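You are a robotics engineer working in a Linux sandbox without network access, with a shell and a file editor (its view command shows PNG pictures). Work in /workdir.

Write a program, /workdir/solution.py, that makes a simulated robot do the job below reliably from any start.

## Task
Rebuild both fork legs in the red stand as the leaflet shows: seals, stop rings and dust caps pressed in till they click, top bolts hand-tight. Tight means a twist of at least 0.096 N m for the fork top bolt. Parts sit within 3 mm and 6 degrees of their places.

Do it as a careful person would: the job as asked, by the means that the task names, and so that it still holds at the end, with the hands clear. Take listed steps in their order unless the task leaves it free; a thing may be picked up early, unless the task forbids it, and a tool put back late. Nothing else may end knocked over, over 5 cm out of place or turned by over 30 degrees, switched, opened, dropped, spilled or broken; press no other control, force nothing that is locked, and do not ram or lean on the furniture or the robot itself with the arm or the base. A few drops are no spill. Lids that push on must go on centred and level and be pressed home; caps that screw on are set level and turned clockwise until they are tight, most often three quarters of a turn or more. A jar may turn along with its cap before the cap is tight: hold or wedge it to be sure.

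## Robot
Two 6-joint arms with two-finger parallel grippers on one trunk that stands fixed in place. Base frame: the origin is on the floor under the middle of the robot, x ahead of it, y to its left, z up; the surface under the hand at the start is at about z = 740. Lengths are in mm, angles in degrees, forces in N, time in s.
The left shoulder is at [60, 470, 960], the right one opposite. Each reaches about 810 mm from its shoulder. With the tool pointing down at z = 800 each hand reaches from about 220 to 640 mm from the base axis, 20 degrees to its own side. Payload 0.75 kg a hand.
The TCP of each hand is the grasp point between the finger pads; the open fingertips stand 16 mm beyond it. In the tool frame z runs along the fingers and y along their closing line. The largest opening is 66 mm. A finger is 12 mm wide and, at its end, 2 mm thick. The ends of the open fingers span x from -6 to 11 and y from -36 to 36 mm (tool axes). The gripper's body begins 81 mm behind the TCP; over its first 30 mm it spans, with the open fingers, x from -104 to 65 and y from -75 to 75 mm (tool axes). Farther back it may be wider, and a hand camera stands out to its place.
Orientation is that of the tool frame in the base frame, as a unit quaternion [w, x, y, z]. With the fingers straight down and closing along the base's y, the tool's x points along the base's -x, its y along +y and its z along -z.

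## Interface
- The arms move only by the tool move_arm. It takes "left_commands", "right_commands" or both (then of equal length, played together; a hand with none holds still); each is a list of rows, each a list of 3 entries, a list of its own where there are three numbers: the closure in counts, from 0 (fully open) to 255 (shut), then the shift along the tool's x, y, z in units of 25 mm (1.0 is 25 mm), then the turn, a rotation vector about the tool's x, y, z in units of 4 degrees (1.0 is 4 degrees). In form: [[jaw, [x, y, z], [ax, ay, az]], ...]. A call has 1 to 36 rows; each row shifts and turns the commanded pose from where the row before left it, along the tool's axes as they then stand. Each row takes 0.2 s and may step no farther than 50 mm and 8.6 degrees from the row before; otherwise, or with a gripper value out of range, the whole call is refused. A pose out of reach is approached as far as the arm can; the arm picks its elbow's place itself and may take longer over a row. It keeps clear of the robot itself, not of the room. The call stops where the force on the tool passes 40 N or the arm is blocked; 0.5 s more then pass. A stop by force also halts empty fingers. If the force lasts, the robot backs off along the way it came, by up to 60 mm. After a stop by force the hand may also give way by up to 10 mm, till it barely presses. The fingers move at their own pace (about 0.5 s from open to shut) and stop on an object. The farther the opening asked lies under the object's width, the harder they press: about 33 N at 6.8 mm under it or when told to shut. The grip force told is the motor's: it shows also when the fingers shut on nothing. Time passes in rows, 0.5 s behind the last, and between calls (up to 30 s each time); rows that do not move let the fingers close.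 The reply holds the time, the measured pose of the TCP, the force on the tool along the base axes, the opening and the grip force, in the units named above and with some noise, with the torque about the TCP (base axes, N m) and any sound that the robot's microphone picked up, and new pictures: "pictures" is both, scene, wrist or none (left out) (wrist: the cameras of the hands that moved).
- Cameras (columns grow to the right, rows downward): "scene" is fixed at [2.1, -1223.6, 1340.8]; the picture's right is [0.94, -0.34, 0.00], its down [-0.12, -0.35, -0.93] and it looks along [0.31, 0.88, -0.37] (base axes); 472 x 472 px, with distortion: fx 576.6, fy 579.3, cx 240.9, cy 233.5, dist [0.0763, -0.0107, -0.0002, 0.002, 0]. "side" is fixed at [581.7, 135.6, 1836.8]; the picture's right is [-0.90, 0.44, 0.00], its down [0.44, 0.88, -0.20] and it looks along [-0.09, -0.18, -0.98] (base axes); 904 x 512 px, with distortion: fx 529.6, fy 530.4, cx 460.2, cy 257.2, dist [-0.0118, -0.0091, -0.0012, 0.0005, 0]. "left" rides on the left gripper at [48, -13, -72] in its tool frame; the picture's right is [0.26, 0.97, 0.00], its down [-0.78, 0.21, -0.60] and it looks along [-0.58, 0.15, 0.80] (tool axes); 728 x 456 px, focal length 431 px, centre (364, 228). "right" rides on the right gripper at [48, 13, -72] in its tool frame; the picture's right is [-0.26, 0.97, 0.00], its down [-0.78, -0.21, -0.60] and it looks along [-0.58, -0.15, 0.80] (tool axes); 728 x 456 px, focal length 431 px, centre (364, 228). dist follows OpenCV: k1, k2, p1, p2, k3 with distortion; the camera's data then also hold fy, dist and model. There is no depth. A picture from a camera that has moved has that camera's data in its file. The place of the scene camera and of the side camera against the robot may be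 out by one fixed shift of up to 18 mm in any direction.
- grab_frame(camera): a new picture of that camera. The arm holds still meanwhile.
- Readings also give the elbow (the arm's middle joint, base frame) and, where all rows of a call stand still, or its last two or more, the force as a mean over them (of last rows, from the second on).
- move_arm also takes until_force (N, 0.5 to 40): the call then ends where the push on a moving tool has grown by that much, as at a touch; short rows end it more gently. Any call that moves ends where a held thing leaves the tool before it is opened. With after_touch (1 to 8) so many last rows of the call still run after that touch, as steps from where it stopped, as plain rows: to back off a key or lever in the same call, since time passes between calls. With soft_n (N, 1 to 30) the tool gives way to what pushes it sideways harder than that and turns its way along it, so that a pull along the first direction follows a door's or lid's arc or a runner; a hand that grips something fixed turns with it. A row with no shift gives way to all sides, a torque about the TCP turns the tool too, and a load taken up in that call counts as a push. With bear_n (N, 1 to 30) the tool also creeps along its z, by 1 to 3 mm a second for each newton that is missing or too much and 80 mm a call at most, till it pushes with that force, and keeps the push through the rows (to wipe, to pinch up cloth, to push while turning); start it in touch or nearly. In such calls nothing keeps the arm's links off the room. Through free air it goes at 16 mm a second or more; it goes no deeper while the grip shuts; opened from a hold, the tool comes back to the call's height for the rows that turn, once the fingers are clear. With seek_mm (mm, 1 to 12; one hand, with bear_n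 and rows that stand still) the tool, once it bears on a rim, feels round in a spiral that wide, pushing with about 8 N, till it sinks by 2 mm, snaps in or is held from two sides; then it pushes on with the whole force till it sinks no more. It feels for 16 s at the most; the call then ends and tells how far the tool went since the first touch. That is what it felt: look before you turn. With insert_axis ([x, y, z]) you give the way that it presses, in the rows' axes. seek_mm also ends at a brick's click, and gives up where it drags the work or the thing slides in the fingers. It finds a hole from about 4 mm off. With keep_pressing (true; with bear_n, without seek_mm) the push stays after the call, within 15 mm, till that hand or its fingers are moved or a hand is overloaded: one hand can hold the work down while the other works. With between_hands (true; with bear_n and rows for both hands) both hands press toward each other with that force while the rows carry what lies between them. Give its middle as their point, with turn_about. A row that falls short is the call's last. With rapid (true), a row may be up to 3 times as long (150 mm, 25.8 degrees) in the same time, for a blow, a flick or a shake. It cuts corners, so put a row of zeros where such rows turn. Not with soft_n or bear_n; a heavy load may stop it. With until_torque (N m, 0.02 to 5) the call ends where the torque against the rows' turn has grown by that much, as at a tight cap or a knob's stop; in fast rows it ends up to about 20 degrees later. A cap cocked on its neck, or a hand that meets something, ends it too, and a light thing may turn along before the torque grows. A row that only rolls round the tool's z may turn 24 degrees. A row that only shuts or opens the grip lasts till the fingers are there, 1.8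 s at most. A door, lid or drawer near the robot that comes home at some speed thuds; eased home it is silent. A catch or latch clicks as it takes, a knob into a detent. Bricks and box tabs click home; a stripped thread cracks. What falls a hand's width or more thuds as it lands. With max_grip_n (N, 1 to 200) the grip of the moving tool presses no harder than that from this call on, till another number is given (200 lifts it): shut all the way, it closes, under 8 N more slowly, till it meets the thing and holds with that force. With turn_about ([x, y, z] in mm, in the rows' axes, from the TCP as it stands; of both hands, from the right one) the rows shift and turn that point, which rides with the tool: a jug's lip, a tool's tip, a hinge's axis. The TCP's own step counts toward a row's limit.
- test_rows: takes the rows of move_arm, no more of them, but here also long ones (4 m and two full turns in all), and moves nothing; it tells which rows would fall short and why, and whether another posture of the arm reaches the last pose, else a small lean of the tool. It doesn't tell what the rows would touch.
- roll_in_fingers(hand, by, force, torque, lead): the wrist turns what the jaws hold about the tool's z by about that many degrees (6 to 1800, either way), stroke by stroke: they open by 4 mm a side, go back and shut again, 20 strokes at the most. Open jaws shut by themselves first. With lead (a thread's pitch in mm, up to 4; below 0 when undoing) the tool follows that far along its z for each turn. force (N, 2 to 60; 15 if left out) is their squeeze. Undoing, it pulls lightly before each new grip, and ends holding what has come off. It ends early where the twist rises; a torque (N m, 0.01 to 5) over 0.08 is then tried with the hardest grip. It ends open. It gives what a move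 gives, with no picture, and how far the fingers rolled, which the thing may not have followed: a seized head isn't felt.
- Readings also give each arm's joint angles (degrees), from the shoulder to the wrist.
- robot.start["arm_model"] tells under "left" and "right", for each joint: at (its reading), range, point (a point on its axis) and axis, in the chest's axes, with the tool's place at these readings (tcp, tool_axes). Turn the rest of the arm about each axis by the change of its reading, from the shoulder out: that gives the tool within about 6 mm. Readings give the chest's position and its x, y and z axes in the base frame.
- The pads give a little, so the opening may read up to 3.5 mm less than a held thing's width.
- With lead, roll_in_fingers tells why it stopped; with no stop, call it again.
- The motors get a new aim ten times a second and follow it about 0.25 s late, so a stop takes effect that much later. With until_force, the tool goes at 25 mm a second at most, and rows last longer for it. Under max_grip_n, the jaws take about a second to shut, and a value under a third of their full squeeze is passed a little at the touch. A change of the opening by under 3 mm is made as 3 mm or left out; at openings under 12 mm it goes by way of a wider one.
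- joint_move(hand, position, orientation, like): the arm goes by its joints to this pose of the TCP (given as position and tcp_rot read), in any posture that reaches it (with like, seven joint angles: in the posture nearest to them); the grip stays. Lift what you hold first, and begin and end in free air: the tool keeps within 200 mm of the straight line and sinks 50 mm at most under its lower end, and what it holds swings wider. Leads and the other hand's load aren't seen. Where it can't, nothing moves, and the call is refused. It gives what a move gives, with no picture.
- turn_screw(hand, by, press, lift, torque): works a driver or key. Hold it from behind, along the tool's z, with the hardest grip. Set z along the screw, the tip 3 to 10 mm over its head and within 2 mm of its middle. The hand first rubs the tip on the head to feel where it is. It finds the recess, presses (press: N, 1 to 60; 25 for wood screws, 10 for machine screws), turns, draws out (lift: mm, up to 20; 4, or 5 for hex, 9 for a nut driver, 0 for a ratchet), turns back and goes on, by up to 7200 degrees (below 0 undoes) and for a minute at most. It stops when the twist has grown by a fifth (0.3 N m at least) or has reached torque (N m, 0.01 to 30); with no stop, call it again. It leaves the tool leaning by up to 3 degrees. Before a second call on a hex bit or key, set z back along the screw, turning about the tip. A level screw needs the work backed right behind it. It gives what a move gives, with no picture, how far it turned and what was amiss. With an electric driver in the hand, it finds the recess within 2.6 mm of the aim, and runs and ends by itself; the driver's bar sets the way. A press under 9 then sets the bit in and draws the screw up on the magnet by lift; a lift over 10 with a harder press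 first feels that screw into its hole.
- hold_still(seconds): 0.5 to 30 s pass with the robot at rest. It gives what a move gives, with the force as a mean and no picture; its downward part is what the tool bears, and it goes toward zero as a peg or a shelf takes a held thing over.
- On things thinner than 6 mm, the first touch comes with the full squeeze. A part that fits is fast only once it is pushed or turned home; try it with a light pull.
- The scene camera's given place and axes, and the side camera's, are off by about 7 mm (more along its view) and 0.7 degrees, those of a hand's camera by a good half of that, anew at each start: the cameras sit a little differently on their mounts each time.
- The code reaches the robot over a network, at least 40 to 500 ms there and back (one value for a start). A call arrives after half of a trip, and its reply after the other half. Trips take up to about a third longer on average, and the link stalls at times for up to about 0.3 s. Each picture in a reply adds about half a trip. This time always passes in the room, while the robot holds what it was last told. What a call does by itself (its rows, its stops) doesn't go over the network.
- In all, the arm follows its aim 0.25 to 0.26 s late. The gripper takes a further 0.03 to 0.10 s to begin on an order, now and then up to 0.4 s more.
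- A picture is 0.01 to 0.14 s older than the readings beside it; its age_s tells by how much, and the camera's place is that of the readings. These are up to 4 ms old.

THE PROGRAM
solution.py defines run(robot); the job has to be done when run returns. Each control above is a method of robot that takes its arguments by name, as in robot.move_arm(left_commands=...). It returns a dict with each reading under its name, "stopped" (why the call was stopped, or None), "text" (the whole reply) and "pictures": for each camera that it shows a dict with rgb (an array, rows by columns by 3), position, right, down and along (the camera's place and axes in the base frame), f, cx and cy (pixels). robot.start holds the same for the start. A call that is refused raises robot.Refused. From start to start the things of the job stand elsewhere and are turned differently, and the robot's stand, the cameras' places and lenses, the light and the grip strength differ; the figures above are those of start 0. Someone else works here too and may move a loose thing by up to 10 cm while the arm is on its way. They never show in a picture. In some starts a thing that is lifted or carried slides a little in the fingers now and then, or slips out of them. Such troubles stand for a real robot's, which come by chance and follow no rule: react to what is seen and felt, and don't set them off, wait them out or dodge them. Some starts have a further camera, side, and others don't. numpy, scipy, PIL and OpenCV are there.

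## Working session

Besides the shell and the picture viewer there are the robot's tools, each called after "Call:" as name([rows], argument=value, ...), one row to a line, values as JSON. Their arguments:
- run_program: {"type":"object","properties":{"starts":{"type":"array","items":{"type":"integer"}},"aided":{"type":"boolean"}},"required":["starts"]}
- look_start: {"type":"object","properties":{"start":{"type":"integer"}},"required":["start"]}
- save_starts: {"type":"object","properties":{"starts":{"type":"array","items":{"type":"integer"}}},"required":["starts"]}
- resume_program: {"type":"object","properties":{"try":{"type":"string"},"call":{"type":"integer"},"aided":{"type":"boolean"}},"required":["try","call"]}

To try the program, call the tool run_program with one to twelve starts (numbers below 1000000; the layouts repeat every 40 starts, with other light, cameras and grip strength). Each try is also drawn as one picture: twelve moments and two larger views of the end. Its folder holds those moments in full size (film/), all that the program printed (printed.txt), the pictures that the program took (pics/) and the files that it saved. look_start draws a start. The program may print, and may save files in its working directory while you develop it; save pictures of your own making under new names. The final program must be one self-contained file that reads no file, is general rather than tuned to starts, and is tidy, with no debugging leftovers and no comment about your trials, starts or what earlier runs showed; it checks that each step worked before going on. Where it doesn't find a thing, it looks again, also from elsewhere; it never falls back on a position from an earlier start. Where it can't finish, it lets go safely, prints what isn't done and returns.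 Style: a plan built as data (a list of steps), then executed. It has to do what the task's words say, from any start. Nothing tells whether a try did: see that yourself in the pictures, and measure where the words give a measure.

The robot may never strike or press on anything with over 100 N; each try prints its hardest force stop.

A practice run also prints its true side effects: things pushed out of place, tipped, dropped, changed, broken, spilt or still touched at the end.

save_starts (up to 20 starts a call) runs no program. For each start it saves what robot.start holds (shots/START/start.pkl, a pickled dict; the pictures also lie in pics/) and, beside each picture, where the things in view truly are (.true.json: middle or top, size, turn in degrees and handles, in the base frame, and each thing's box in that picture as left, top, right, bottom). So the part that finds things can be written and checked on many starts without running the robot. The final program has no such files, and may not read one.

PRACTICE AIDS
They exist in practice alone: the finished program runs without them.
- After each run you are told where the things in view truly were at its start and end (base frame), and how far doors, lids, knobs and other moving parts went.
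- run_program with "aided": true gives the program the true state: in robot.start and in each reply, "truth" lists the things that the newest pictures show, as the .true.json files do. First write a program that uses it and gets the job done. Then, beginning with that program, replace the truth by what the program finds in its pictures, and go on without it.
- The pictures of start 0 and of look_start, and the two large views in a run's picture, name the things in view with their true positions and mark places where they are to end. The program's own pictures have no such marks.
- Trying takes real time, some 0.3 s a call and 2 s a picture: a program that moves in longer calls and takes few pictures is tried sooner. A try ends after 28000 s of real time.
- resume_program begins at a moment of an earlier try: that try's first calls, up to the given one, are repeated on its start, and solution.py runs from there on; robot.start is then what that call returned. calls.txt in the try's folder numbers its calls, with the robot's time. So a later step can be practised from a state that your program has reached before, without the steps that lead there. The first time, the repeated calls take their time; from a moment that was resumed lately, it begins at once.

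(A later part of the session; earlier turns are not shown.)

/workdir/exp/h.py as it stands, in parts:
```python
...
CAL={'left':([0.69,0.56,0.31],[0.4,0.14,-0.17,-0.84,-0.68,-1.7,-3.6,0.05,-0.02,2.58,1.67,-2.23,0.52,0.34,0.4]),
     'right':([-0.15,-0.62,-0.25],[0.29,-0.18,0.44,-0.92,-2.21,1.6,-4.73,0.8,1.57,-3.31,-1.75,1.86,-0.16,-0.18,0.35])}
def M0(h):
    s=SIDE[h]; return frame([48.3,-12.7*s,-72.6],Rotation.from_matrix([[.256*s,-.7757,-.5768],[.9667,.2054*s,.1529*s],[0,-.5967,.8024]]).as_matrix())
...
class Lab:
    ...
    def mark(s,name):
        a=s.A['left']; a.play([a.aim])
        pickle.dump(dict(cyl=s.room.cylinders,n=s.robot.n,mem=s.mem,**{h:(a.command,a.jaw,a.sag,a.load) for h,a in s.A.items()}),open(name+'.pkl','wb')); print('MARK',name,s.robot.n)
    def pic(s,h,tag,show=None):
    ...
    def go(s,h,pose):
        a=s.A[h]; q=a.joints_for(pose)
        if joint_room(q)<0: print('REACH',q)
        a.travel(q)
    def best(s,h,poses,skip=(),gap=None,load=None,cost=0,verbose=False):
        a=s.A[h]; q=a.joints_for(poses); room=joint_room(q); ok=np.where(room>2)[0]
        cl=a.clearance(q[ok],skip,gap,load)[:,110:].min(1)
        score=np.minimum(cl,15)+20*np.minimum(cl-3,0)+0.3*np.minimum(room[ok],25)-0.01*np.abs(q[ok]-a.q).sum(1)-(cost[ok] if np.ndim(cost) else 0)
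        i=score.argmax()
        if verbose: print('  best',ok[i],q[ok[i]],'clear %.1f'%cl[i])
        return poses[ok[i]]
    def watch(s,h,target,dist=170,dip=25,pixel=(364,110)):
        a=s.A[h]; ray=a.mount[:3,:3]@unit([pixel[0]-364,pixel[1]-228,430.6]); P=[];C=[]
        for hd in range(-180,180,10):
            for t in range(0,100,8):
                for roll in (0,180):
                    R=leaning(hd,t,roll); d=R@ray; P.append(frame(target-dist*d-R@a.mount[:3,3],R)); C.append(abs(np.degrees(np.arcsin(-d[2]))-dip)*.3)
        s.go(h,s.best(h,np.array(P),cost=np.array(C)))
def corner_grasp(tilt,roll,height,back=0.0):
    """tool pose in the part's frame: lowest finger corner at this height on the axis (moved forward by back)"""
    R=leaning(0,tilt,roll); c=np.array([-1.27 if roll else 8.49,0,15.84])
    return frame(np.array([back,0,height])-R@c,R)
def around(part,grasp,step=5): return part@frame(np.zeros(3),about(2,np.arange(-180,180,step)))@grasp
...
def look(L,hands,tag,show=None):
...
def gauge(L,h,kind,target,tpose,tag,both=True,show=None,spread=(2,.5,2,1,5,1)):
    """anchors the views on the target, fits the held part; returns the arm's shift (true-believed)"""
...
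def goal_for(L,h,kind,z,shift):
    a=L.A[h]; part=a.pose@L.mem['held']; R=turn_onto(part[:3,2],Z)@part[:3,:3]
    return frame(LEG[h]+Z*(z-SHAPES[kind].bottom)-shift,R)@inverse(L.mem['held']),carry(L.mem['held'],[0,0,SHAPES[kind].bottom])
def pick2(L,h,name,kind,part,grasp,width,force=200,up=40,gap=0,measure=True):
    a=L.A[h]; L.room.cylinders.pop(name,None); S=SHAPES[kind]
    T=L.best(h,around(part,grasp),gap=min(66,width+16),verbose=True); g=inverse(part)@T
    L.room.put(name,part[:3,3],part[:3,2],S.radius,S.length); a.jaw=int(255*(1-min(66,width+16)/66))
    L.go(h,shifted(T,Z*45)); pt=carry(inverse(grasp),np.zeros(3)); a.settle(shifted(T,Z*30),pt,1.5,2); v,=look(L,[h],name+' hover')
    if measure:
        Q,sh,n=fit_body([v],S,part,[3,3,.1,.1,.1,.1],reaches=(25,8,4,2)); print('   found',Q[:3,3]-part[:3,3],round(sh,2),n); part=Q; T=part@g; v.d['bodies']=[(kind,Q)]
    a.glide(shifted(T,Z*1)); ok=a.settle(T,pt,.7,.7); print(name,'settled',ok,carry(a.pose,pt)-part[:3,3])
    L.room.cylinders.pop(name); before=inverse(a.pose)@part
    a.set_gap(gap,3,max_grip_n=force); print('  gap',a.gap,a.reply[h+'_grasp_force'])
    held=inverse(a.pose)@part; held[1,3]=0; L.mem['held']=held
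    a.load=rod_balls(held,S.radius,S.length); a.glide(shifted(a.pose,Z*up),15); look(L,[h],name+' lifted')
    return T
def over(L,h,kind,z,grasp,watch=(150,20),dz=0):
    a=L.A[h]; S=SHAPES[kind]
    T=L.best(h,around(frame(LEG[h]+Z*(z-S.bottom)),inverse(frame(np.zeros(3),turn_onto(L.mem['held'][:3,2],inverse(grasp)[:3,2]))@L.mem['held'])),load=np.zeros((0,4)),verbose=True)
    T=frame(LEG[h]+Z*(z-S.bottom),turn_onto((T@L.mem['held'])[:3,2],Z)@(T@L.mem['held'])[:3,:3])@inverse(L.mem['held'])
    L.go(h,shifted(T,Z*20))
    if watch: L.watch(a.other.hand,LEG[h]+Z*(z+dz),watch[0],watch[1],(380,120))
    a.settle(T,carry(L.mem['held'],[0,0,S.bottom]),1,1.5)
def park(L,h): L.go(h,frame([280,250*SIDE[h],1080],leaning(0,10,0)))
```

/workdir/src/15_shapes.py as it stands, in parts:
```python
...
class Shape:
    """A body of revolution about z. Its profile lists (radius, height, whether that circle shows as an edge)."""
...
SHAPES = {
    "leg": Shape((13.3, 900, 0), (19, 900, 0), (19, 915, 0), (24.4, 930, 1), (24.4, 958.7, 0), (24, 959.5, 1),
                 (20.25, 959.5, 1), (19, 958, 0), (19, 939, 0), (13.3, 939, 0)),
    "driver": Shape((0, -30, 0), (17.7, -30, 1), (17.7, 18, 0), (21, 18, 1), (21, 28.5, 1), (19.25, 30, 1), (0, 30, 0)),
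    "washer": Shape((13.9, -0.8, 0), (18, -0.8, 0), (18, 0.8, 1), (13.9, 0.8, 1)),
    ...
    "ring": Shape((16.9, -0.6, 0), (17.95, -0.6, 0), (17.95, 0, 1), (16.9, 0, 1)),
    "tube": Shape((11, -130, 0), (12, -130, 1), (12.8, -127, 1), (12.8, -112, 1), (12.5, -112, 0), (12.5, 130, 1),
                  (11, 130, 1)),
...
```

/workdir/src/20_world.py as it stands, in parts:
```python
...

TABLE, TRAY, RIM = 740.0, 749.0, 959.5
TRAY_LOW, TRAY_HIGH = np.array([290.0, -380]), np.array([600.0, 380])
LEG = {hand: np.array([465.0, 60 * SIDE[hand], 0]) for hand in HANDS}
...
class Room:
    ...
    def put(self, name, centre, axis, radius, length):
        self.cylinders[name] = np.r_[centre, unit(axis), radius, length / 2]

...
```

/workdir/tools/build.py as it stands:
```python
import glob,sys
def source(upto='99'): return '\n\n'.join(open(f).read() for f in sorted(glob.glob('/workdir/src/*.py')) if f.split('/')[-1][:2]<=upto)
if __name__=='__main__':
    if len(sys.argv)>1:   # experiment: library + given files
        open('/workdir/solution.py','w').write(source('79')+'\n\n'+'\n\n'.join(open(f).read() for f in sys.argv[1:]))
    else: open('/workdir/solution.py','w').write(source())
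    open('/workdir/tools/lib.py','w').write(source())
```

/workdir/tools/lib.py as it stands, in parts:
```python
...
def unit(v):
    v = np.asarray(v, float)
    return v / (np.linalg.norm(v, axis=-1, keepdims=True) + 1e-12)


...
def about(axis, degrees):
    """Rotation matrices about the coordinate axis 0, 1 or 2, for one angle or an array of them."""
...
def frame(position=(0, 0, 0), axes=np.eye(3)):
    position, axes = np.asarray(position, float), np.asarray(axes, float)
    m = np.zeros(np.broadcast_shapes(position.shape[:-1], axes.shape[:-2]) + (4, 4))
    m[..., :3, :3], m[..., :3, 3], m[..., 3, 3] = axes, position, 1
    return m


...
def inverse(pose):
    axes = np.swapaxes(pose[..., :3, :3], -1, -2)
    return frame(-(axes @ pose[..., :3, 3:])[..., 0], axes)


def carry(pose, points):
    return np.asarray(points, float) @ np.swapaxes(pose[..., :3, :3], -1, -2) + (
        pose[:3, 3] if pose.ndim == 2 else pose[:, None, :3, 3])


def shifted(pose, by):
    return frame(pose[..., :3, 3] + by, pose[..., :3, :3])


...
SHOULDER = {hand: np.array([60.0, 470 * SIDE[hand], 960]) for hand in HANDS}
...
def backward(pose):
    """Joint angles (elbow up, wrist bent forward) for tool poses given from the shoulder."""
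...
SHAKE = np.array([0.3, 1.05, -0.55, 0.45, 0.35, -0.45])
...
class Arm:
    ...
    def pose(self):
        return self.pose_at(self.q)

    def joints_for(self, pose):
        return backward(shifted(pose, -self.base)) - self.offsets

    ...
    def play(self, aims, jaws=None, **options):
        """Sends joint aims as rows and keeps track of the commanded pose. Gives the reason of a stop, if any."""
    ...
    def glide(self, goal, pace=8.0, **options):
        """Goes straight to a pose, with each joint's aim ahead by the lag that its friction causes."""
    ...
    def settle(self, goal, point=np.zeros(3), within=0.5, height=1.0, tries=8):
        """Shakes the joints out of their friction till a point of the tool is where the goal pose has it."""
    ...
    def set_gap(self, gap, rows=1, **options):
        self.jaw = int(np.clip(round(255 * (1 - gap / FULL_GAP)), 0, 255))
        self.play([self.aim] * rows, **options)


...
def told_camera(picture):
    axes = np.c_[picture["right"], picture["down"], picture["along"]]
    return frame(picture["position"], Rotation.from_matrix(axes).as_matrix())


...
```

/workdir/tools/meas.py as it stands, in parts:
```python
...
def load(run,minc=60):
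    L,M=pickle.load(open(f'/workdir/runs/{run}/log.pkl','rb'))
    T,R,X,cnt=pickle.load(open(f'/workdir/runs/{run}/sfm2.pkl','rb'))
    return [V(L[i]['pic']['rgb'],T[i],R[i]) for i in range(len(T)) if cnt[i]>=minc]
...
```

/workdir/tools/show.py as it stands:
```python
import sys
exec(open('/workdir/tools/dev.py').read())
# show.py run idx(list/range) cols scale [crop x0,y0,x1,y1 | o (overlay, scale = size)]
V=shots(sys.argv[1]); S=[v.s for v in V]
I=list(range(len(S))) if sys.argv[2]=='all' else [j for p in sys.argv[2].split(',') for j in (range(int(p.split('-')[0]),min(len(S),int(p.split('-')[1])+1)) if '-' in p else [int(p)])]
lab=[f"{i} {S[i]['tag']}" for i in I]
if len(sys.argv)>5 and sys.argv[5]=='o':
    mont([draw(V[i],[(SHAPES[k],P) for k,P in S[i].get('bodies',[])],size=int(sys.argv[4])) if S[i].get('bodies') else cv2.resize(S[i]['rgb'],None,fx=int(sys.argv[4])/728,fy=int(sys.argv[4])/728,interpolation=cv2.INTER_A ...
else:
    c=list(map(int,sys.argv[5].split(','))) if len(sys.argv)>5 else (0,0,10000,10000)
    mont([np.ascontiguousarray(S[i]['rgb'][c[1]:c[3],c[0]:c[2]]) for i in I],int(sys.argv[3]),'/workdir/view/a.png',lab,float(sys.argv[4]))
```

View /workdir/view/a.png

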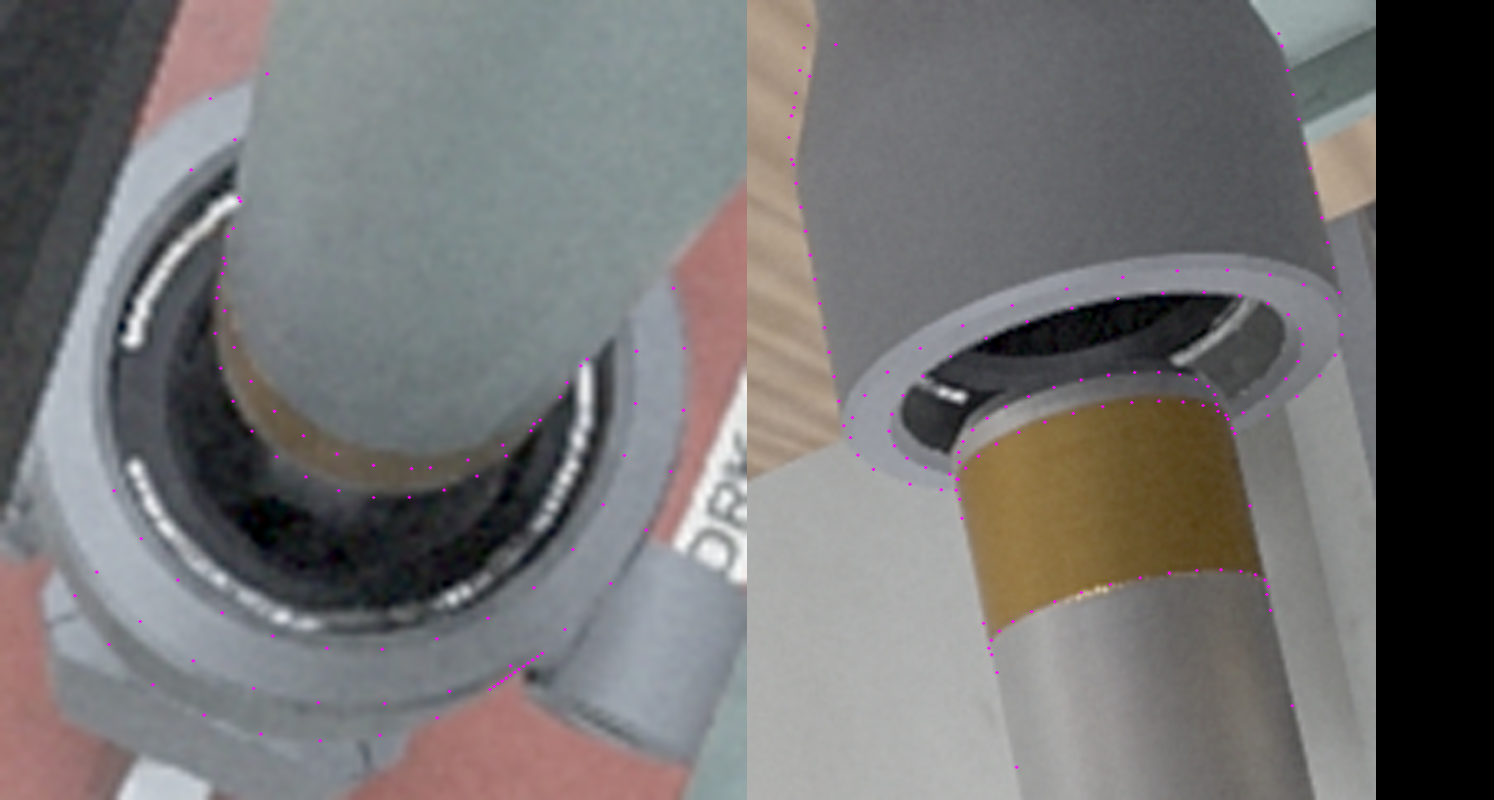

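```bash
cd /workdir && export OMP_NUM_THREADS=1 && python3 - <<'EOF'
p='src/15_shapes.py'; s=open(p).read()
a=s.index('    "leg": Shape'); b=s.index('    "driver"')
s=s[:a]+'''    "leg": Shape((13.3, 900, 0), (19, 900, 0), (19, 918, 0), (24, 933, 1), (24, 960.2, 1), (23.3, 961, 0),
                 (20, 961, 1), (19, 959.5, 0), (19, 939.5, 0), (13.3, 939.5, 0)),
'''+s[b:]
a=s.index('    "tube": Shape'); b=s.index('    "cap"')
s=s[:a]+'''    "tube": Shape((11, -130, 0), (12.2, -130, 1), (13, -128.8, 0), (13.05, -127, 1), (13.05, -111, 1), (13, -111, 0),
                  (13, 130, 1), (11, 130, 1)),
'''+s[b:]
open(p,'w').write(s)
p='src/20_world.py'; s=open(p).read(); s=s.replace('740.0, 749.0, 959.5','740.0, 749.0, 961.0'); open(p,'w').write(s)
EOF
cat > exp/e8.py <<'EOF'
def lower(L,h,T,tip,depth,step=2.0):
    a=L.A[h]; n=int(depth/step); path=a.joints_for(np.array([shifted(T,-Z*k*step) for k in range(1,n+1)]))
    aims=[q+a.sag+0.95*SHAKE*(-1)**k for k,q in enumerate(path)]+[path[-1]+a.sag]
    st=a.play(aims); print('  lowered',carry(a.pose,tip),st,a.reply[h+'_contact_force'])
def run(robot):
    L=Lab(robot,'/workdir/runs/016_start0/tube_over.pkl'); a=L.A['left']; h='left'
    for k in range(2):
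        s=gauge(L,h,'tube','leg',frame(LEG[h]),'tube over',show='tube'); T,tip=goal_for(L,h,'tube',RIM+2,s); a.settle(T,tip,.4,1)
    lower(L,h,T,tip,40); s=gauge(L,h,'tube','leg',frame(LEG[h]),'tube in',show='tube')
    a.set_gap(45,2); a.load=np.zeros((0,4)); look(L,[h,'right'],'free','tube'); L.robot.hold_still(seconds=2); look(L,[h,'right'],'free','tube')
    a.glide(shifted(a.pose,-60*unit(a.pose[:3,2]*[1,1,0])),15); V=look(L,[h,'right'],'away','tube ring seal')
    L.mark('tube')
EOF
python3 tools/build.py exp/h.py exp/e8.py
```

```text
(no output)
```

Call:
resume_program(try="016_start0", call=230, aided=true)

```text
start 0: the program ran to its end; ended at 625 s after 27 calls; force stops 0; side effects: none; picture: runs/017_start0/film.png
truly, at the start (base frame, mm): backing washer middle [327.0, 135.0, 764.0], turned -90.0 degrees; chrome fork tube middle [564.0, 225.0, 768.0], turned 0.0 degrees; damper rod middle [394.0, 180.0, 761.0], turned 0.0 degrees; short fork spring middle [504.0, 200.0, 764.0], turned 0.0 degrees; spring spacer middle [312.0, 63.0, 762.0], turned -65.0 degrees; backing washer middle [327.0, -135.0, 764.0], turned -90.0 degrees; chrome fork tube middle [564.0, -225.0, 768.0], turned -180.0 degrees; damper rod middle [394.0, -180.0, 761.0], turned 180.0 degrees; short fork spring middle [504.0, -200.0, 764.0], turned 180.0 degrees; spring spacer middle [389.0, -430.0, 753.0], turned 122.0 degrees; fork oil seal middle [499.0, 313.0, 754.0], turned -107.0 degrees; wire stop ring middle [327.0, 270.0, 764.0], turned -90.0 degrees; fork dust cap middle [281.0, 209.0, 754.0], turned 61.0 degrees; fork top bolt middle [442.0, 270.0, 761.0], turned -159.0 degrees; fork oil seal middle [277.0, -294.0, 750.0], turned -59.0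 degrees; wire stop ring middle [327.0, -270.0, 764.0], turned -90.0 degrees
truly, at the end (base frame, mm): chrome fork tube middle [465.0, 60.0, 936.0], turned 123.0 degrees; damper rod middle [393.0, 180.0, 761.0], turned 0.0 degrees; short fork spring middle [504.0, 200.0, 764.0], turned 0.0 degrees; spring spacer middle [312.0, 63.0, 762.0], turned -65.0 degrees; backing washer middle [327.0, -135.0, 764.0], turned -90.0 degrees; chrome fork tube middle [564.0, -225.0, 768.0], turned -180.0 degrees; damper rod middle [393.0, -180.0, 761.0], turned 180.0 degrees; short fork spring middle [504.0, -200.0, 764.0], turned -180.0 degrees; spring spacer middle [389.0, -430.0, 753.0], turned 122.0 degrees; fork oil seal middle [465.0, 60.0, 947.0], turned -112.0 degrees; wire stop ring middle [464.0, 60.0, 953.0], turned -61.0 degrees; fork dust cap middle [281.0, 209.0, 754.0], turned 61.0 degrees; fork top bolt middle [442.0, 270.0, 761.0], turned -159.0 degrees; fork oil seal middle [277.0, -294.0, 750.0], turned -59.0 degrees; wire stop ring middle [327.0, -270.0, 764.0], turned -90.0 degrees; fork dust cap middle [305.0, -439.0, 749.0], turned -173.0 degrees
  1 tube over [('tube', [465.0, 58.0, 1092.0], 0, 124.0)]
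   anchor [-0.34  0.47 -0.25] 0.77 83
   anchor [-0.6  -0.53  1.1 ] 0.7 113
   part moved [ 0.03 -0.55  1.9 ] share 0.83 250 tip [465.28  59.13 963.25] axis [ 0.09 -0.56 57.3 ]
  3 tube over [('tube', [464.0, 60.0, 1095.0], 0, 124.0)]
   anchor [-0.43  0.49 -0.14] 0.67 71
   anchor [-0.72 -0.6   0.82] 0.67 106
   part moved [-0.05  0.06 -0.06] share 0.85 254 tip [464.16  59.36 966.01] axis [-0.19  0.26 57.3 ]
  lowered [464.76  59.68 933.36] None [-6.3, 4.0, -2.3]
  5 tube in [('tube', [463.0, 61.0, 1062.0], 1, 124.0)]
   anchor [-0.07  0.13 -0.02] 0.75 77
   anchor [-0.63 -0.58  0.95] 0.73 114
   part moved [-0.07 -0.21  0.98] share 0.64 128 tip [464.86  59.36 934.26] axis [-0.98  0.48 57.29]
   > 251 heard: thud
  7 free [('tube', [465.0, 60.0, 936.0], 0, 123.0)]
  9 free [('tube', [465.0, 60.0, 936.0], 0, 123.0)]
  11 away [('tube', [465.0, 60.0, 936.0], 0, 123.0), ('seal', [465.0, 60.0, 947.0], 0, -112.0), ('ring', [464.0, 60.0, 953.0], 0, -61.0)]
MARK tube 257
```

```bash
cd /workdir && export OMP_NUM_THREADS=1
cat >> exp/h.py <<'EOF'
def lower(L,h,T,tip,depth,step=2.0):
    a=L.A[h]; n=int(depth/step); path=a.joints_for(np.array([shifted(T,-Z*k*step) for k in range(1,n+1)]))
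    aims=[q+a.sag+0.95*SHAKE*(-1)**k for k,q in enumerate(path)]+[path[-1]+a.sag]
    st=a.play(aims); print('  lowered',carry(a.pose,tip),st,a.reply[h+'_contact_force'])
def back_off(L,h,d=60): a=L.A[h]; a.glide(shifted(a.pose,-d*unit(a.pose[:3,2]*[1,1,0])),15)
TOP=1066.; TUBE=frame(LEG['left']+Z*936)
EOF
python3 - <<'EOF'
p='/workdir/exp/h.py'; s=open(p).read()
s=s.replace("def pick2(L,h,name,kind,part,grasp,width,force=200,up=40,gap=0,measure=True):","def pick2(L,h,name,kind,part,grasp,width,force=200,up=40,gap=0,measure=True,tilt=.1):").replace("[3,3,.1,.1,.1,.1]","[3,3,tilt/3,tilt,tilt,.1]")
s=s.replace("T=L.best(h,around(part,grasp),gap=min(66,width+16),verbose=True); g=","T=L.best(h,around(part,grasp),gap=min(66,width+16),verbose=True); g=")
open(p,'w').write(s)
EOF
cat > exp/e9.py <<'EOF'
def run(robot):
    L=Lab(robot,'/workdir/runs/017_start0/tube.pkl'); a=L.A['left']; h='left'
    L.room.put('tube',LEG[h]+Z*1010,Z,13,112); park(L,'right')
    g=corner_grasp(55,180,-3,3)
    pick2(L,h,'left cap','cap',frame([281,209,754],about(1,-22)),g,45,gap=41.5,tilt=4)
    over(L,h,'cap',TOP+6,g,(140,15),0)
    for k in range(2):
        s=gauge(L,h,'cap','tube',TUBE,'cap over',show='cap'); T,tip=goal_for(L,h,'cap',TOP+2,s); a.settle(T,tip,.4,1)
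    L.mem['T']=T; L.mark('cap_over')
    lower(L,h,T,tip,16); s=gauge(L,h,'cap','tube',TUBE,'cap on',show='cap tube')
    a.set_gap(58,2); a.load=np.zeros((0,4)); look(L,[h,'right'],'free','cap tube')
    back_off(L,h); L.watch('right',LEG[h]+Z*RIM,140,15,(380,120)); look(L,[h,'right'],'away','cap tube')
    L.mark('cap_on')
EOF
python3 tools/build.py exp/h.py exp/e9.py
```

```text
(no output)
```

Call:
resume_program(try="017_start0", call=257, aided=true)

```text
start 0: the program ran to its end; ended at 751 s after 48 calls; force stops 0; side effects: none; picture: runs/018_start0/film.png
truly, at the start (base frame, mm): backing washer middle [327.0, 135.0, 764.0], turned -90.0 degrees; chrome fork tube middle [564.0, 225.0, 768.0], turned 0.0 degrees; damper rod middle [394.0, 180.0, 761.0], turned 0.0 degrees; short fork spring middle [504.0, 200.0, 764.0], turned 0.0 degrees; spring spacer middle [312.0, 63.0, 762.0], turned -65.0 degrees; backing washer middle [327.0, -135.0, 764.0], turned -90.0 degrees; chrome fork tube middle [564.0, -225.0, 768.0], turned -180.0 degrees; damper rod middle [394.0, -180.0, 761.0], turned 180.0 degrees; short fork spring middle [504.0, -200.0, 764.0], turned 180.0 degrees; spring spacer middle [389.0, -430.0, 753.0], turned 122.0 degrees; fork oil seal middle [499.0, 313.0, 754.0], turned -107.0 degrees; wire stop ring middle [327.0, 270.0, 764.0], turned -90.0 degrees; fork dust cap middle [281.0, 209.0, 754.0], turned 61.0 degrees; fork top bolt middle [442.0, 270.0, 761.0], turned -159.0 degrees; fork oil seal middle [277.0, -294.0, 750.0], turned -59.0 degrees; wire stop ring middle [327.0, -270.0, 764.0], turned -90.0 degrees
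truly, at the end (base frame, mm): chrome fork tube middle [465.0, 60.0, 936.0], turned 123.0 degrees; damper rod middle [393.0, 180.0, 761.0], turned 0.0 degrees; short fork spring middle [504.0, 200.0, 764.0], turned 0.0 degrees; spring spacer middle [312.0, 63.0, 762.0], turned -65.0 degrees; backing washer middle [327.0, -135.0, 764.0], turned -90.0 degrees; chrome fork tube middle [564.0, -225.0, 768.0], turned -180.0 degrees; damper rod middle [393.0, -180.0, 761.0], turned 180.0 degrees; short fork spring middle [504.0, -200.0, 764.0], turned -180.0 degrees; spring spacer middle [389.0, -430.0, 753.0], turned 122.0 degrees; fork oil seal middle [465.0, 60.0, 947.0], turned -112.0 degrees; wire stop ring middle [464.0, 60.0, 953.0], turned -61.0 degrees; fork dust cap middle [462.0, 60.0, 1071.0], turned 108.0 degrees; fork top bolt middle [442.0, 270.0, 761.0], turned -159.0 degrees; fork oil seal middle [277.0, -294.0, 750.0], turned -59.0 degrees; wire stop ring middle [327.0, -270.0, 764.0], turned -90.0 degrees; fork dust cap middle [305.0, -439.0, 749.0], turned -173.0 degrees
  best 9 [-25.8   30.42 126.15 -62.15  48.61  -7.1 ] clear 19.8
   found [-0.69  0.33  0.25] 0.67 174
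left cap settled False [-0.14  0.49 -0.11]
  gap 42.1 2.9
  best 47 [ -32.7    17.74   77.05  -48.24   54.11 -111.47] clear 40.0
  3 cap over [('cap', [464.0, 60.0, 1083.0], 2, 114.0)]
   anchor [-0.41  1.2  -0.82] 0.5 111
   anchor [0.34 1.56 0.11] 0.73 103
   part moved [-0.39 -0.43  0.58] share 0.55 218 tip [ 464.23   58.59 1074.75] axis [ 2.02  1.15 57.25]
  5 cap over [('cap', [463.0, 60.0, 1076.0], 1, 114.0)]
   anchor [-0.82  1.45  0.21] 0.49 109
   anchor [-0.04  1.14 -0.  ] 0.93 14
   part moved [0.22 0.26 1.33] share 0.51 203 tip [ 464.33   58.79 1068.41] axis [ 0.12  1.62 57.28]
MARK cap_over 297
  lowered [ 463.     60.34 1061.29] None [4.9, -4.5, 5.1]
  7 cap on [('tube', [464.0, 60.0, 936.0], 0, 123.0), ('cap', [462.0, 60.0, 1072.0], 10, 109.0)]
   anchor [-0.73  0.35 -0.03] 0.53 118
   anchor [-0.46  0.51 -0.  ] 1.0 12
   part moved [0.14 0.19 2.96] share 0.44 162 tip [ 463.78   60.15 1064.27] axis [-1.89 -0.34 57.27]
  9 free [('tube', [465.0, 60.0, 936.0], 0, 123.0), ('cap', [462.0, 60.0, 1071.0], 18, 108.0)]
  11 away [('tube', [465.0, 60.0, 936.0], 0, 123.0), ('cap', [462.0, 60.0, 1071.0], 18, 108.0)]
MARK cap_on 305
```

```bash
cd /workdir && export OMP_NUM_THREADS=1 && timeout 100 python3 tools/show.py 018_start0 2,3,4,5,6,7,8,9 4 0.85 130,0,600,400
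```

```text
(no output)
```

View /workdir/view/a.png

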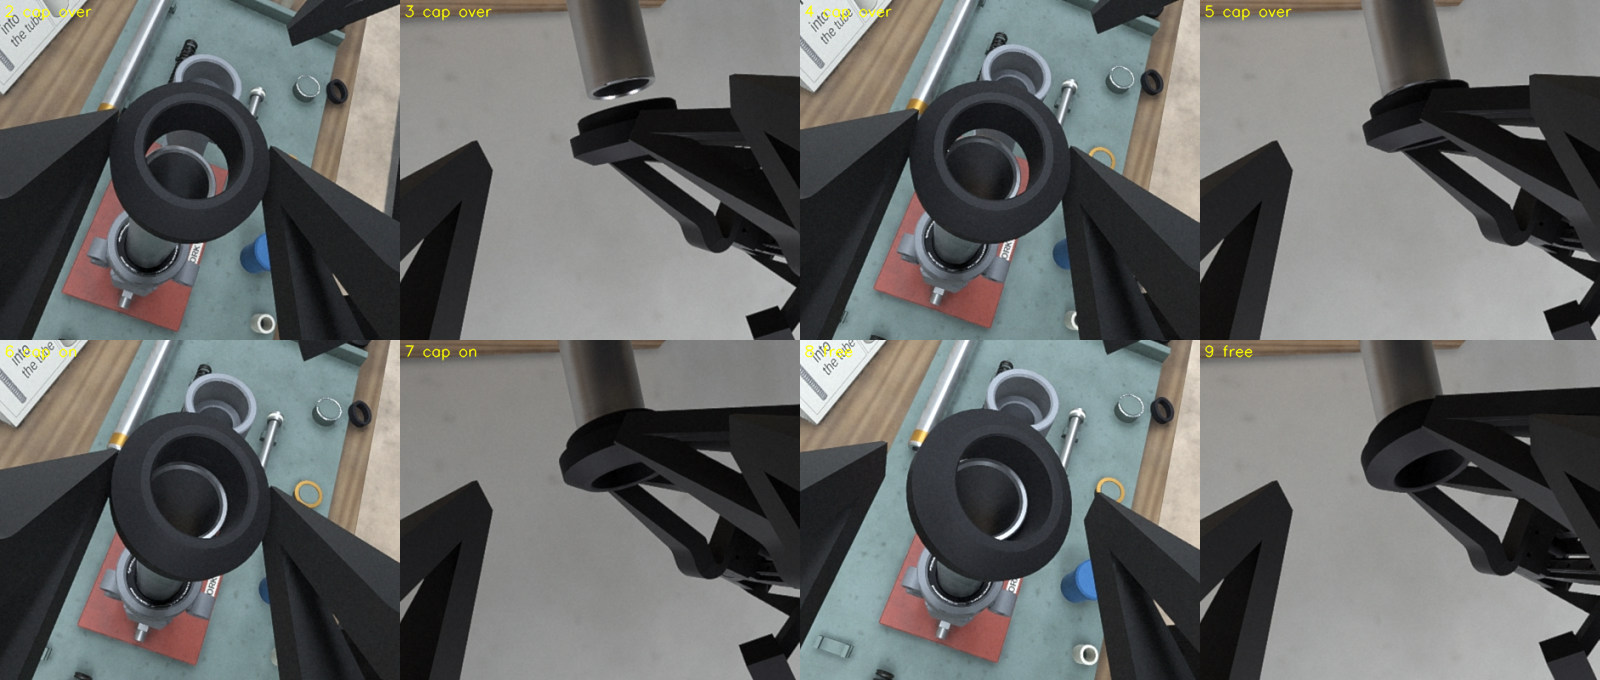

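```bash
cd /workdir && export OMP_NUM_THREADS=1 && cat > exp/e10.py <<'EOF'
def run(robot):
    L=Lab(robot); h='left'; a=L.A[h]; park(L,'right'); log=[]
    T=L.best(h,around(frame(LEG[h]+Z*1075),corner_grasp(55,180,-3,3)),verbose=True)
    L.go(h,T); a.settle(T); c=a.joints_for(T)+a.sag; print('sag',a.sag)
    def q(): return L.pic(h,'q')['q']
    rng=np.random.default_rng(0); last=q(); t=a.reply['time_s']
    for k,n in ((0,30),(.4,30),(-.4,30),(.8,30),(-.8,30),(1.2,30),(-1.2,30),(1.2,3),(-1.2,3),(1.6,30),(-1.6,30),(1.6,3),(-1.6,3),(2.2,3),(-2.2,3),(0,30),(0,30)):
        aim=last+a.sag+k*np.abs(SHAKE)*np.sign(SHAKE)/1.2
        a.play([aim]*n+[last+a.sag]); now=q(); print(k,n,(now-last)*100,(now-a.q)*100,round(a.reply['time_s']-t,1)); last=now; t=a.reply['time_s']
EOF
python3 tools/build.py exp/h.py exp/e10.py
```

```text
(no output)
```

Call:
run_program(starts=[0])

```text
start 0: the program ran to its end; ended at 131 s after 45 calls; force stops 0; side effects: none; picture: runs/019_start0/film.png
truly, at the start (base frame, mm): backing washer middle [327.0, 135.0, 764.0], turned -90.0 degrees; chrome fork tube middle [564.0, 225.0, 768.0], turned 0.0 degrees; damper rod middle [394.0, 180.0, 761.0], turned 0.0 degrees; short fork spring middle [504.0, 200.0, 764.0], turned 0.0 degrees; spring spacer middle [312.0, 63.0, 762.0], turned -65.0 degrees; backing washer middle [327.0, -135.0, 764.0], turned -90.0 degrees; chrome fork tube middle [564.0, -225.0, 768.0], turned -180.0 degrees; damper rod middle [394.0, -180.0, 761.0], turned 180.0 degrees; short fork spring middle [504.0, -200.0, 764.0], turned 180.0 degrees; spring spacer middle [389.0, -430.0, 753.0], turned 122.0 degrees; fork oil seal middle [499.0, 313.0, 754.0], turned -107.0 degrees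; wire stop ring middle [327.0, 270.0, 764.0], turned -90.0 degrees; fork dust cap middle [281.0, 209.0, 754.0], turned 61.0 degrees; fork top bolt middle [442.0, 270.0, 761.0], turned -159.0 degrees; fork oil seal middle [277.0, -294.0, 750.0], turned -59.0 degrees; wire stop ring middle [327.0, -270.0, 764.0], turned -90.0 degrees
truly, at the end (base frame, mm): backing washer middle [327.0, 135.0, 764.0], turned -90.0 degrees; chrome fork tube middle [564.0, 225.0, 768.0], turned 0.0 degrees; damper rod middle [394.0, 180.0, 761.0], turned 0.0 degrees; short fork spring middle [504.0, 200.0, 764.0], turned 0.0 degrees; spring spacer middle [312.0, 63.0, 762.0], turned -65.0 degrees; backing washer middle [327.0, -135.0, 764.0], turned -90.0 degrees; chrome fork tube middle [564.0, -225.0, 768.0], turned -180.0 degrees; damper rod middle [394.0, -180.0, 761.0], turned 180.0 degrees; short fork spring middle [504.0, -200.0, 764.0], turned 180.0 degrees; spring spacer middle [389.0, -430.0, 753.0], turned 122.0 degrees; fork oil seal middle [499.0, 313.0, 754.0], turned -107.0 degrees; wire stop ring middle [327.0, 270.0, 764.0], turned -90.0 degrees; fork dust cap middle [281.0, 209.0, 754.0], turned 61.0 degrees; fork top bolt middle [442.0, 270.0, 761.0], turned -159.0 degrees; fork oil seal middle [277.0, -294.0, 750.0], turned -59.0 degrees; wire stop ring middle [327.0, -270.0, 764.0], turned -90.0 degrees
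  best 16 [ -29.07   29.36   59.69  -52.48   76.06 -100.08] clear 40.0
sag [-0.36 -0.73 -0.36  0.46 -0.3  -0.09]
0 30 [ -7.08   0.43 -43.95   5.33   4.01 -14.51] [ -5.15   2.28  -7.41   7.12  -7.41 -10.75] 7.9
0.4 30 [  4.56  -4.44 -29.74   1.05  10.19  19.29] [-1.6  -0.09 -2.02  4.82  3.01 -0.57] 7.9
-0.4 30 [ -7.38 -17.42   8.28  10.91 -10.77   0.43] [-0.68 -5.88  9.32  7.55 -5.49 -1.93] 7.8
0.8 30 [  5.04   2.73 -30.41   3.5    5.86   2.02] [-0.49 -6.98  5.32  6.91 -2.13 -4.97] 7.7
-0.8 30 [-22.72 -20.96  58.5  -19.4  -67.09  44.87] [-0.77 -4.83  4.03  0.77 -6.01 -5.91] 7.8
1.2 30 [  7.27  12.03 -15.57  13.78 -14.62  -2.51] [ 1.08  0.88  0.07  1.08  0.82 -7.71] 7.8
-1.2 30 [-21.1  -42.36  35.98 -17.29 -35.56  49.35] [-0.28 -1.41  3.22  4.1  -1.6  -6.2 ] 7.9
1.2 3 [  7.93   1.75 -38.82  17.02  11.64   3.21] [-0.49 -2.72 -4.62 -0.04  1.61  4.46] 2.4
-1.2 3 [-24.22  -2.98   6.41  -7.57 -19.69  20.79] [-2.08 -1.55 -1.28  4.39 -3.38 -3.41] 2.4
1.6 30 [  1.64   4.34   3.62  25.31 -16.22 -26.19] [-3.38  2.81 -2.74  5.89 -0.63 -0.83] 7.8
-1.6 30 [-34.48 -90.88  59.25 -17.71 -38.18  36.85] [ -2.93  -9.63  14.92   4.02 -10.39  -0.89] 7.8
1.6 3 [ 15.13   6.84 -19.26  20.52  17.91   9.54] [-3.4  -1.16 -4.61  3.84 -1.25  3.82] 2.4
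-1.6 3 [-18.54 -61.11  19.46  -6.49 -16.32  35.76] [-0.55 -3.31  1.5   6.09 -0.43 -5.71] 2.4
2.2 3 [ 12.6   38.54 -64.15  26.91  31.98 -20.36] [-2.92 -3.74  1.82  5.   -1.49 -8.71] 2.5
-2.2 3 [ -20.85 -143.79   78.47   -4.72  -42.16   34.94] [  0.04   0.12 -12.87  10.82  13.24  -4.47] 2.4
0 30 [  0.04  -6.69 -16.97   8.63  12.59 -14.83] [-0.08 -1.   -0.4   8.08 -1.63 -7.82] 7.9
0 30 [ -1.57 -13.98   3.65   4.34   0.19   1.71] [-2.7  -1.98 -0.85  5.77  0.3  -2.82] 7.9
```

```bash
cd /workdir && export OMP_NUM_THREADS=1 && cat > exp/e10.py <<'EOF'
def run(robot):
    L=Lab(robot); h='left'; a=L.A[h]; park(L,'right'); log=[]
    def step(aim,n):
        a.play([aim]*n,pictures='wrist'); r=a.reply; p=r['pictures'][h]
        q=backward(shifted(told_camera(p)@inverse(M0(h)),-np.array(CAL[h][0])-SHOULDER[h]))
        log.append((r['time_s'],n,aim.copy(),q,a.q.copy(),r[h+'_position'],p['position'],r[h+'_joint angles'],r[h+'_tcp_rot']))
    for T in (L.best(h,around(frame(LEG[h]+Z*1075),corner_grasp(55,180,-3,3))),L.best(h,around(frame([330,250,790]),corner_grasp(40,180,-3,3)))):
        L.go(h,T); c=a.joints_for(T)
        for n in (1,2,5,10,20,36,36,36,36): step(c,n)
        for k in (.5,-.5):
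            for n in (1,1,3,5,10,20,36,36,36): step(c+k*SHAKE,n)
    pickle.dump(log,open('creep.pkl','wb'))
EOF
python3 tools/build.py exp/h.py exp/e10.py
```

```text
(no output)
```

Call:
run_program(starts=[0])

```text
start 0: the program ran to its end; ended at 264 s after 57 calls; force stops 0; side effects: none; picture: runs/020_start0/film.png
truly, at the start (base frame, mm): backing washer middle [327.0, 135.0, 764.0], turned -90.0 degrees; chrome fork tube middle [564.0, 225.0, 768.0], turned 0.0 degrees; damper rod middle [394.0, 180.0, 761.0], turned 0.0 degrees; short fork spring middle [504.0, 200.0, 764.0], turned 0.0 degrees; spring spacer middle [312.0, 63.0, 762.0], turned -65.0 degrees; backing washer middle [327.0, -135.0, 764.0], turned -90.0 degrees; chrome fork tube middle [564.0, -225.0, 768.0], turned -180.0 degrees; damper rod middle [394.0, -180.0, 761.0], turned 180.0 degrees; short fork spring middle [504.0, -200.0, 764.0], turned 180.0 degrees; spring spacer middle [389.0, -430.0, 753.0], turned 122.0 degrees; fork oil seal middle [499.0, 313.0, 754.0], turned -107.0 degrees; wire stop ring middle [327.0, 270.0, 764.0], turned -90.0 degrees; fork dust cap middle [281.0, 209.0, 754.0], turned 61.0 degrees; fork top bolt middle [442.0, 270.0, 761.0], turned -159.0 degrees; fork oil seal middle [277.0, -294.0, 750.0], turned -59.0 degrees; wire stop ring middle [327.0, -270.0, 764.0], turned -90.0 degrees
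truly, at the end (base frame, mm): backing washer middle [327.0, 135.0, 764.0], turned -90.0 degrees; chrome fork tube middle [564.0, 225.0, 768.0], turned 0.0 degrees; damper rod middle [394.0, 180.0, 761.0], turned 0.0 degrees; short fork spring middle [504.0, 200.0, 764.0], turned 0.0 degrees; spring spacer middle [312.0, 63.0, 762.0], turned -65.0 degrees; backing washer middle [327.0, -135.0, 764.0], turned -90.0 degrees; chrome fork tube middle [564.0, -225.0, 768.0], turned -180.0 degrees; damper rod middle [394.0, -180.0, 761.0], turned 180.0 degrees; short fork spring middle [504.0, -200.0, 764.0], turned 180.0 degrees; spring spacer middle [389.0, -430.0, 753.0], turned 122.0 degrees; fork oil seal middle [499.0, 313.0, 754.0], turned -107.0 degrees; wire stop ring middle [327.0, 270.0, 764.0], turned -90.0 degrees; fork dust cap middle [281.0, 209.0, 754.0], turned 61.0 degrees; fork top bolt middle [442.0, 270.0, 761.0], turned -159.0 degrees; fork oil seal middle [277.0, -294.0, 750.0], turned -59.0 degrees; wire stop ring middle [327.0, -270.0, 764.0], turned -90.0 degrees
```

```bash
cd /workdir && python3 - <<'EOF'
import pickle,numpy as np
np.set_printoptions(precision=2,suppress=True,linewidth=170)
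L=pickle.load(open('runs/020_start0/creep.pkl','rb'))
for i,l in enumerate(L):
    c=L[i//27*27][2]
    print(round(l[0],1),(l[2]-c)[1].round(2),np.round((l[3]-c)*100).astype(int),np.round((l[4]-l[3])*100).astype(int),l[6])
EOF
ls -l --time-style=full-iso runs/020_start0 | awk '{print $7,$9}'
```

```text
6.5 0.0 [  8 -52  58 -32  41  54] [  1  -6  12 -10  -2  12] [ 480.4   98.4 1164. ]
8.1 0.0 [ 10 -51  56 -33  39  55] [ 0 -2  8 -9  0  5] [ 480.6   98.5 1164.1]
10.2 0.0 [ 13 -47  57 -35  36  57] [ 2  5 -6 -7  3  4] [ 480.9   98.6 1163.7]
13.4 0.0 [ 14 -41  50 -37  32  58] [ 2  3 -7 -2  3 -4] [ 481.3   98.6 1163.7]
18.6 0.0 [ 16 -33  37 -39  29  54] [ 1  4 -1 -1  1  1] [ 481.8   98.5 1163.7]
26.9 0.0 [ 22 -22  40 -42  22  62] [  1   5 -13 -10   6  -5] [ 482.6   98.7 1162.6]
35.3 0.0 [ 22  -9  25 -43  25  52] [ 2  5  1 -9 -2  6] [ 483.1   98.5 1162.3]
43.6 0.0 [ 23  -3  29 -44  19  54] [ 3  3  0 -6  5  5] [ 483.4   98.4 1161.5]
52.0 0.0 [ 26   7  24 -45  22  53] [-1  0  3 -5  0  7] [ 483.9   98.5 1160.9]
53.4 0.52 [ 27  12  17 -45  19  17] [-2  1  7 -7 -4  7] [ 484.5   98.4 1160.8]
54.7 0.52 [ 29  14  15 -44  19  17] [-2  0  8 -8 -5  8] [ 484.7   98.5 1160.7]
56.5 0.52 [ 31  16  12 -44  20  16] [-2 -1 10 -7 -6 10] [ 484.9   98.6 1160.6]
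58.7 0.52 [ 33  12  21 -44  19  20] [-1  5 -3 -7  3  6] [ 484.9   98.9 1160.5]
61.9 0.52 [ 36  17  20 -44  18  20] [ 0  3  0 -9  1  2] [ 485.2   99.  1160.1]
67.1 0.52 [ 35  27  11 -43  17  13] [ 1  0  4 -6 -3 11] [ 485.6   98.7 1159.6]
75.4 0.52 [ 41  34  12 -43  21  18] [ 1  2  1 -8 -1  8] [ 486.1   99.1 1158.9]
83.8 0.52 [ 42  43  10 -43  19  14] [ 2  0  9 -7 -3  4] [ 486.5   99.  1158.2]
92.1 0.52 [ 44  48  12 -44  19  15] [ 1  1  5 -5 -2 -1] [ 486.8   99.1 1157.6]
93.5 -0.52 [ 17  49  11 -40  18  15] [ 1  2  3 -9  1  1] [ 485.1   97.1 1157.5]
94.9 -0.52 [ 14  46  10 -39  18  15] [  2   2   4 -12  -1   6] [ 484.8   96.9 1157.8]
96.7 -0.52 [ 14  41  14 -39  18  18] [ 0  8 -7 -7  0  0] [ 484.6   97.  1158.1]
98.9 -0.52 [ 12  38  12 -39  18  19] [ 1  7 -8 -6  3  3] [ 484.4   96.9 1158.4]
102.1 -0.52 [ 11  39   1 -35  25  14] [ 0  0  3 -9  3  5] [ 484.3   96.8 1158.9]
107.2 -0.52 [  8  31   1 -37  27  15] [ 3  6 -2 -4 -2  2] [ 483.8   96.7 1159.7]
115.6 -0.52 [  5  28  -9 -33  33  11] [ 1 -1  9 -8 -3  4] [ 483.5   96.6 1160.5]
123.9 -0.52 [  4  22  -8 -32  34  11] [  1   0   9 -10  -3   5] [ 483.2   96.6 1161. ]
132.4 -0.52 [  3  20 -11 -30  35  12] [  2  -3  10 -10  -1   4] [ 483.1   96.6 1161.3]
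138.1 0.0 [ 20 -69  73 -43  -5  10] [  0   7 -13  -4  12   3] [344.9 239.9 891.4]
139.7 0.0 [ 19 -66  66 -43  -8  11] [  2   7 -12  -5  13   2] [345.1 239.7 891.3]
141.9 0.0 [ 15 -66  59 -45  -5   9] [ 4  5 -7 -2  4  2] [345.2 239.3 891.5]
145.0 0.0 [ 14 -61  52 -45  -9  10] [  4   8 -11  -4   8   7] [345.4 239.1 891.3]
150.2 0.0 [ 14 -50  40 -45 -12  12] [-1  3 -8 -3  9  3] [345.8 238.9 890.8]
158.6 0.0 [  9 -44  39 -47 -16  12] [  2   5 -10  -2   5   4] [345.6 238.6 890.4]
167.0 0.0 [  8 -36  36 -47 -18  13] [ 3  3 -9 -4  7  3] [345.6 238.5 889.9]
175.3 0.0 [  9 -33  38 -44 -20  17] [  1   8 -14  -7  10  -1] [345.6 238.7 889.6]
183.8 0.0 [  9 -28  36 -44 -20  17] [  1  11 -13  -6   6   0] [345.6 238.7 889.3]
185.1 0.52 [  7 -21  35 -34 -26  18] [  1   6 -14  -1  16   0] [345.6 238.8 888.7]
186.5 0.52 [  9 -20  34 -33 -25  18] [  2   7 -13  -3  13  -5] [345.7 238.9 888.7]
188.3 0.52 [ 10 -17  29 -32 -23  18] [  2   4 -10  -3  11  -4] [345.9 238.9 888.6]
190.5 0.52 [ 12 -15  28 -31 -23  18] [  1   6 -12  -3  12  -4] [346.  239.  888.5]
193.6 0.52 [ 15  -8  17 -29 -17  17] [-1  2 -4 -1  6 -3] [346.4 239.  888.4]
198.8 0.52 [ 17  -3  16 -27 -16  17] [ 0  5 -7 -5 10 -1] [346.5 239.2 888.1]
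207.2 0.52 [ 18   5  14 -28 -15  15] [  2   7 -12  -2  12   3] [346.5 239.2 887.7]
215.6 0.52 [ 19  13   7 -27 -11  15] [ 2  3 -9 -3  8  3] [346.7 239.2 887.4]
223.9 0.52 [ 18  18   1 -26  -6  14] [ 2  4 -8 -4  6  4] [346.8 239.1 887.3]
225.3 -0.52 [  6  11  43 -44 -15  68] [ -1  11 -14  -3   6  -1] [344.7 239.4 886.9]
226.6 -0.52 [  4   9  47 -45 -17  69] [ -1  10 -13  -3   6  -3] [344.5 239.4 886.9]
228.4 -0.52 [  2   4  55 -46 -19  69] [ -1  11 -16  -4   6  -3] [344.2 239.4 887. ]
230.6 -0.52 [  0   9  54 -49 -21  69] [ -1   6 -13  -2   9  -4] [344.1 239.2 886.7]
233.7 -0.52 [ -2   5  59 -50 -24  70] [ -2   5 -11  -4   9   0] [343.9 239.2 886.8]
238.9 -0.52 [ -5  -4  67 -52 -29  71] [ -2   6 -13  -1   8   2] [343.6 239.1 887.1]
247.2 -0.52 [ -9 -13  65 -55 -28  69] [ 5  4 -3 -5  4  2] [343.6 238.7 887.8]
255.6 -0.52 [-11 -22  65 -56 -29  69] [ 3  8 -7 -3  9  4] [343.6 238.5 888.3]
263.9 -0.52 [-16 -28  64 -59 -31  67] [ 3  4 -7  2  9  7] [343.5 238.1 888.7]
 
00:00:00.000000000 calls.txt
09:57:11.949543437 creep.pkl
09:57:22.349543437 film
00:00:00.000000000 film.png
09:57:11.945543437 log.txt
09:57:11.925582116 pics
09:54:18.245198382 printed.txt
09:54:17.825257640 solution.py
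```

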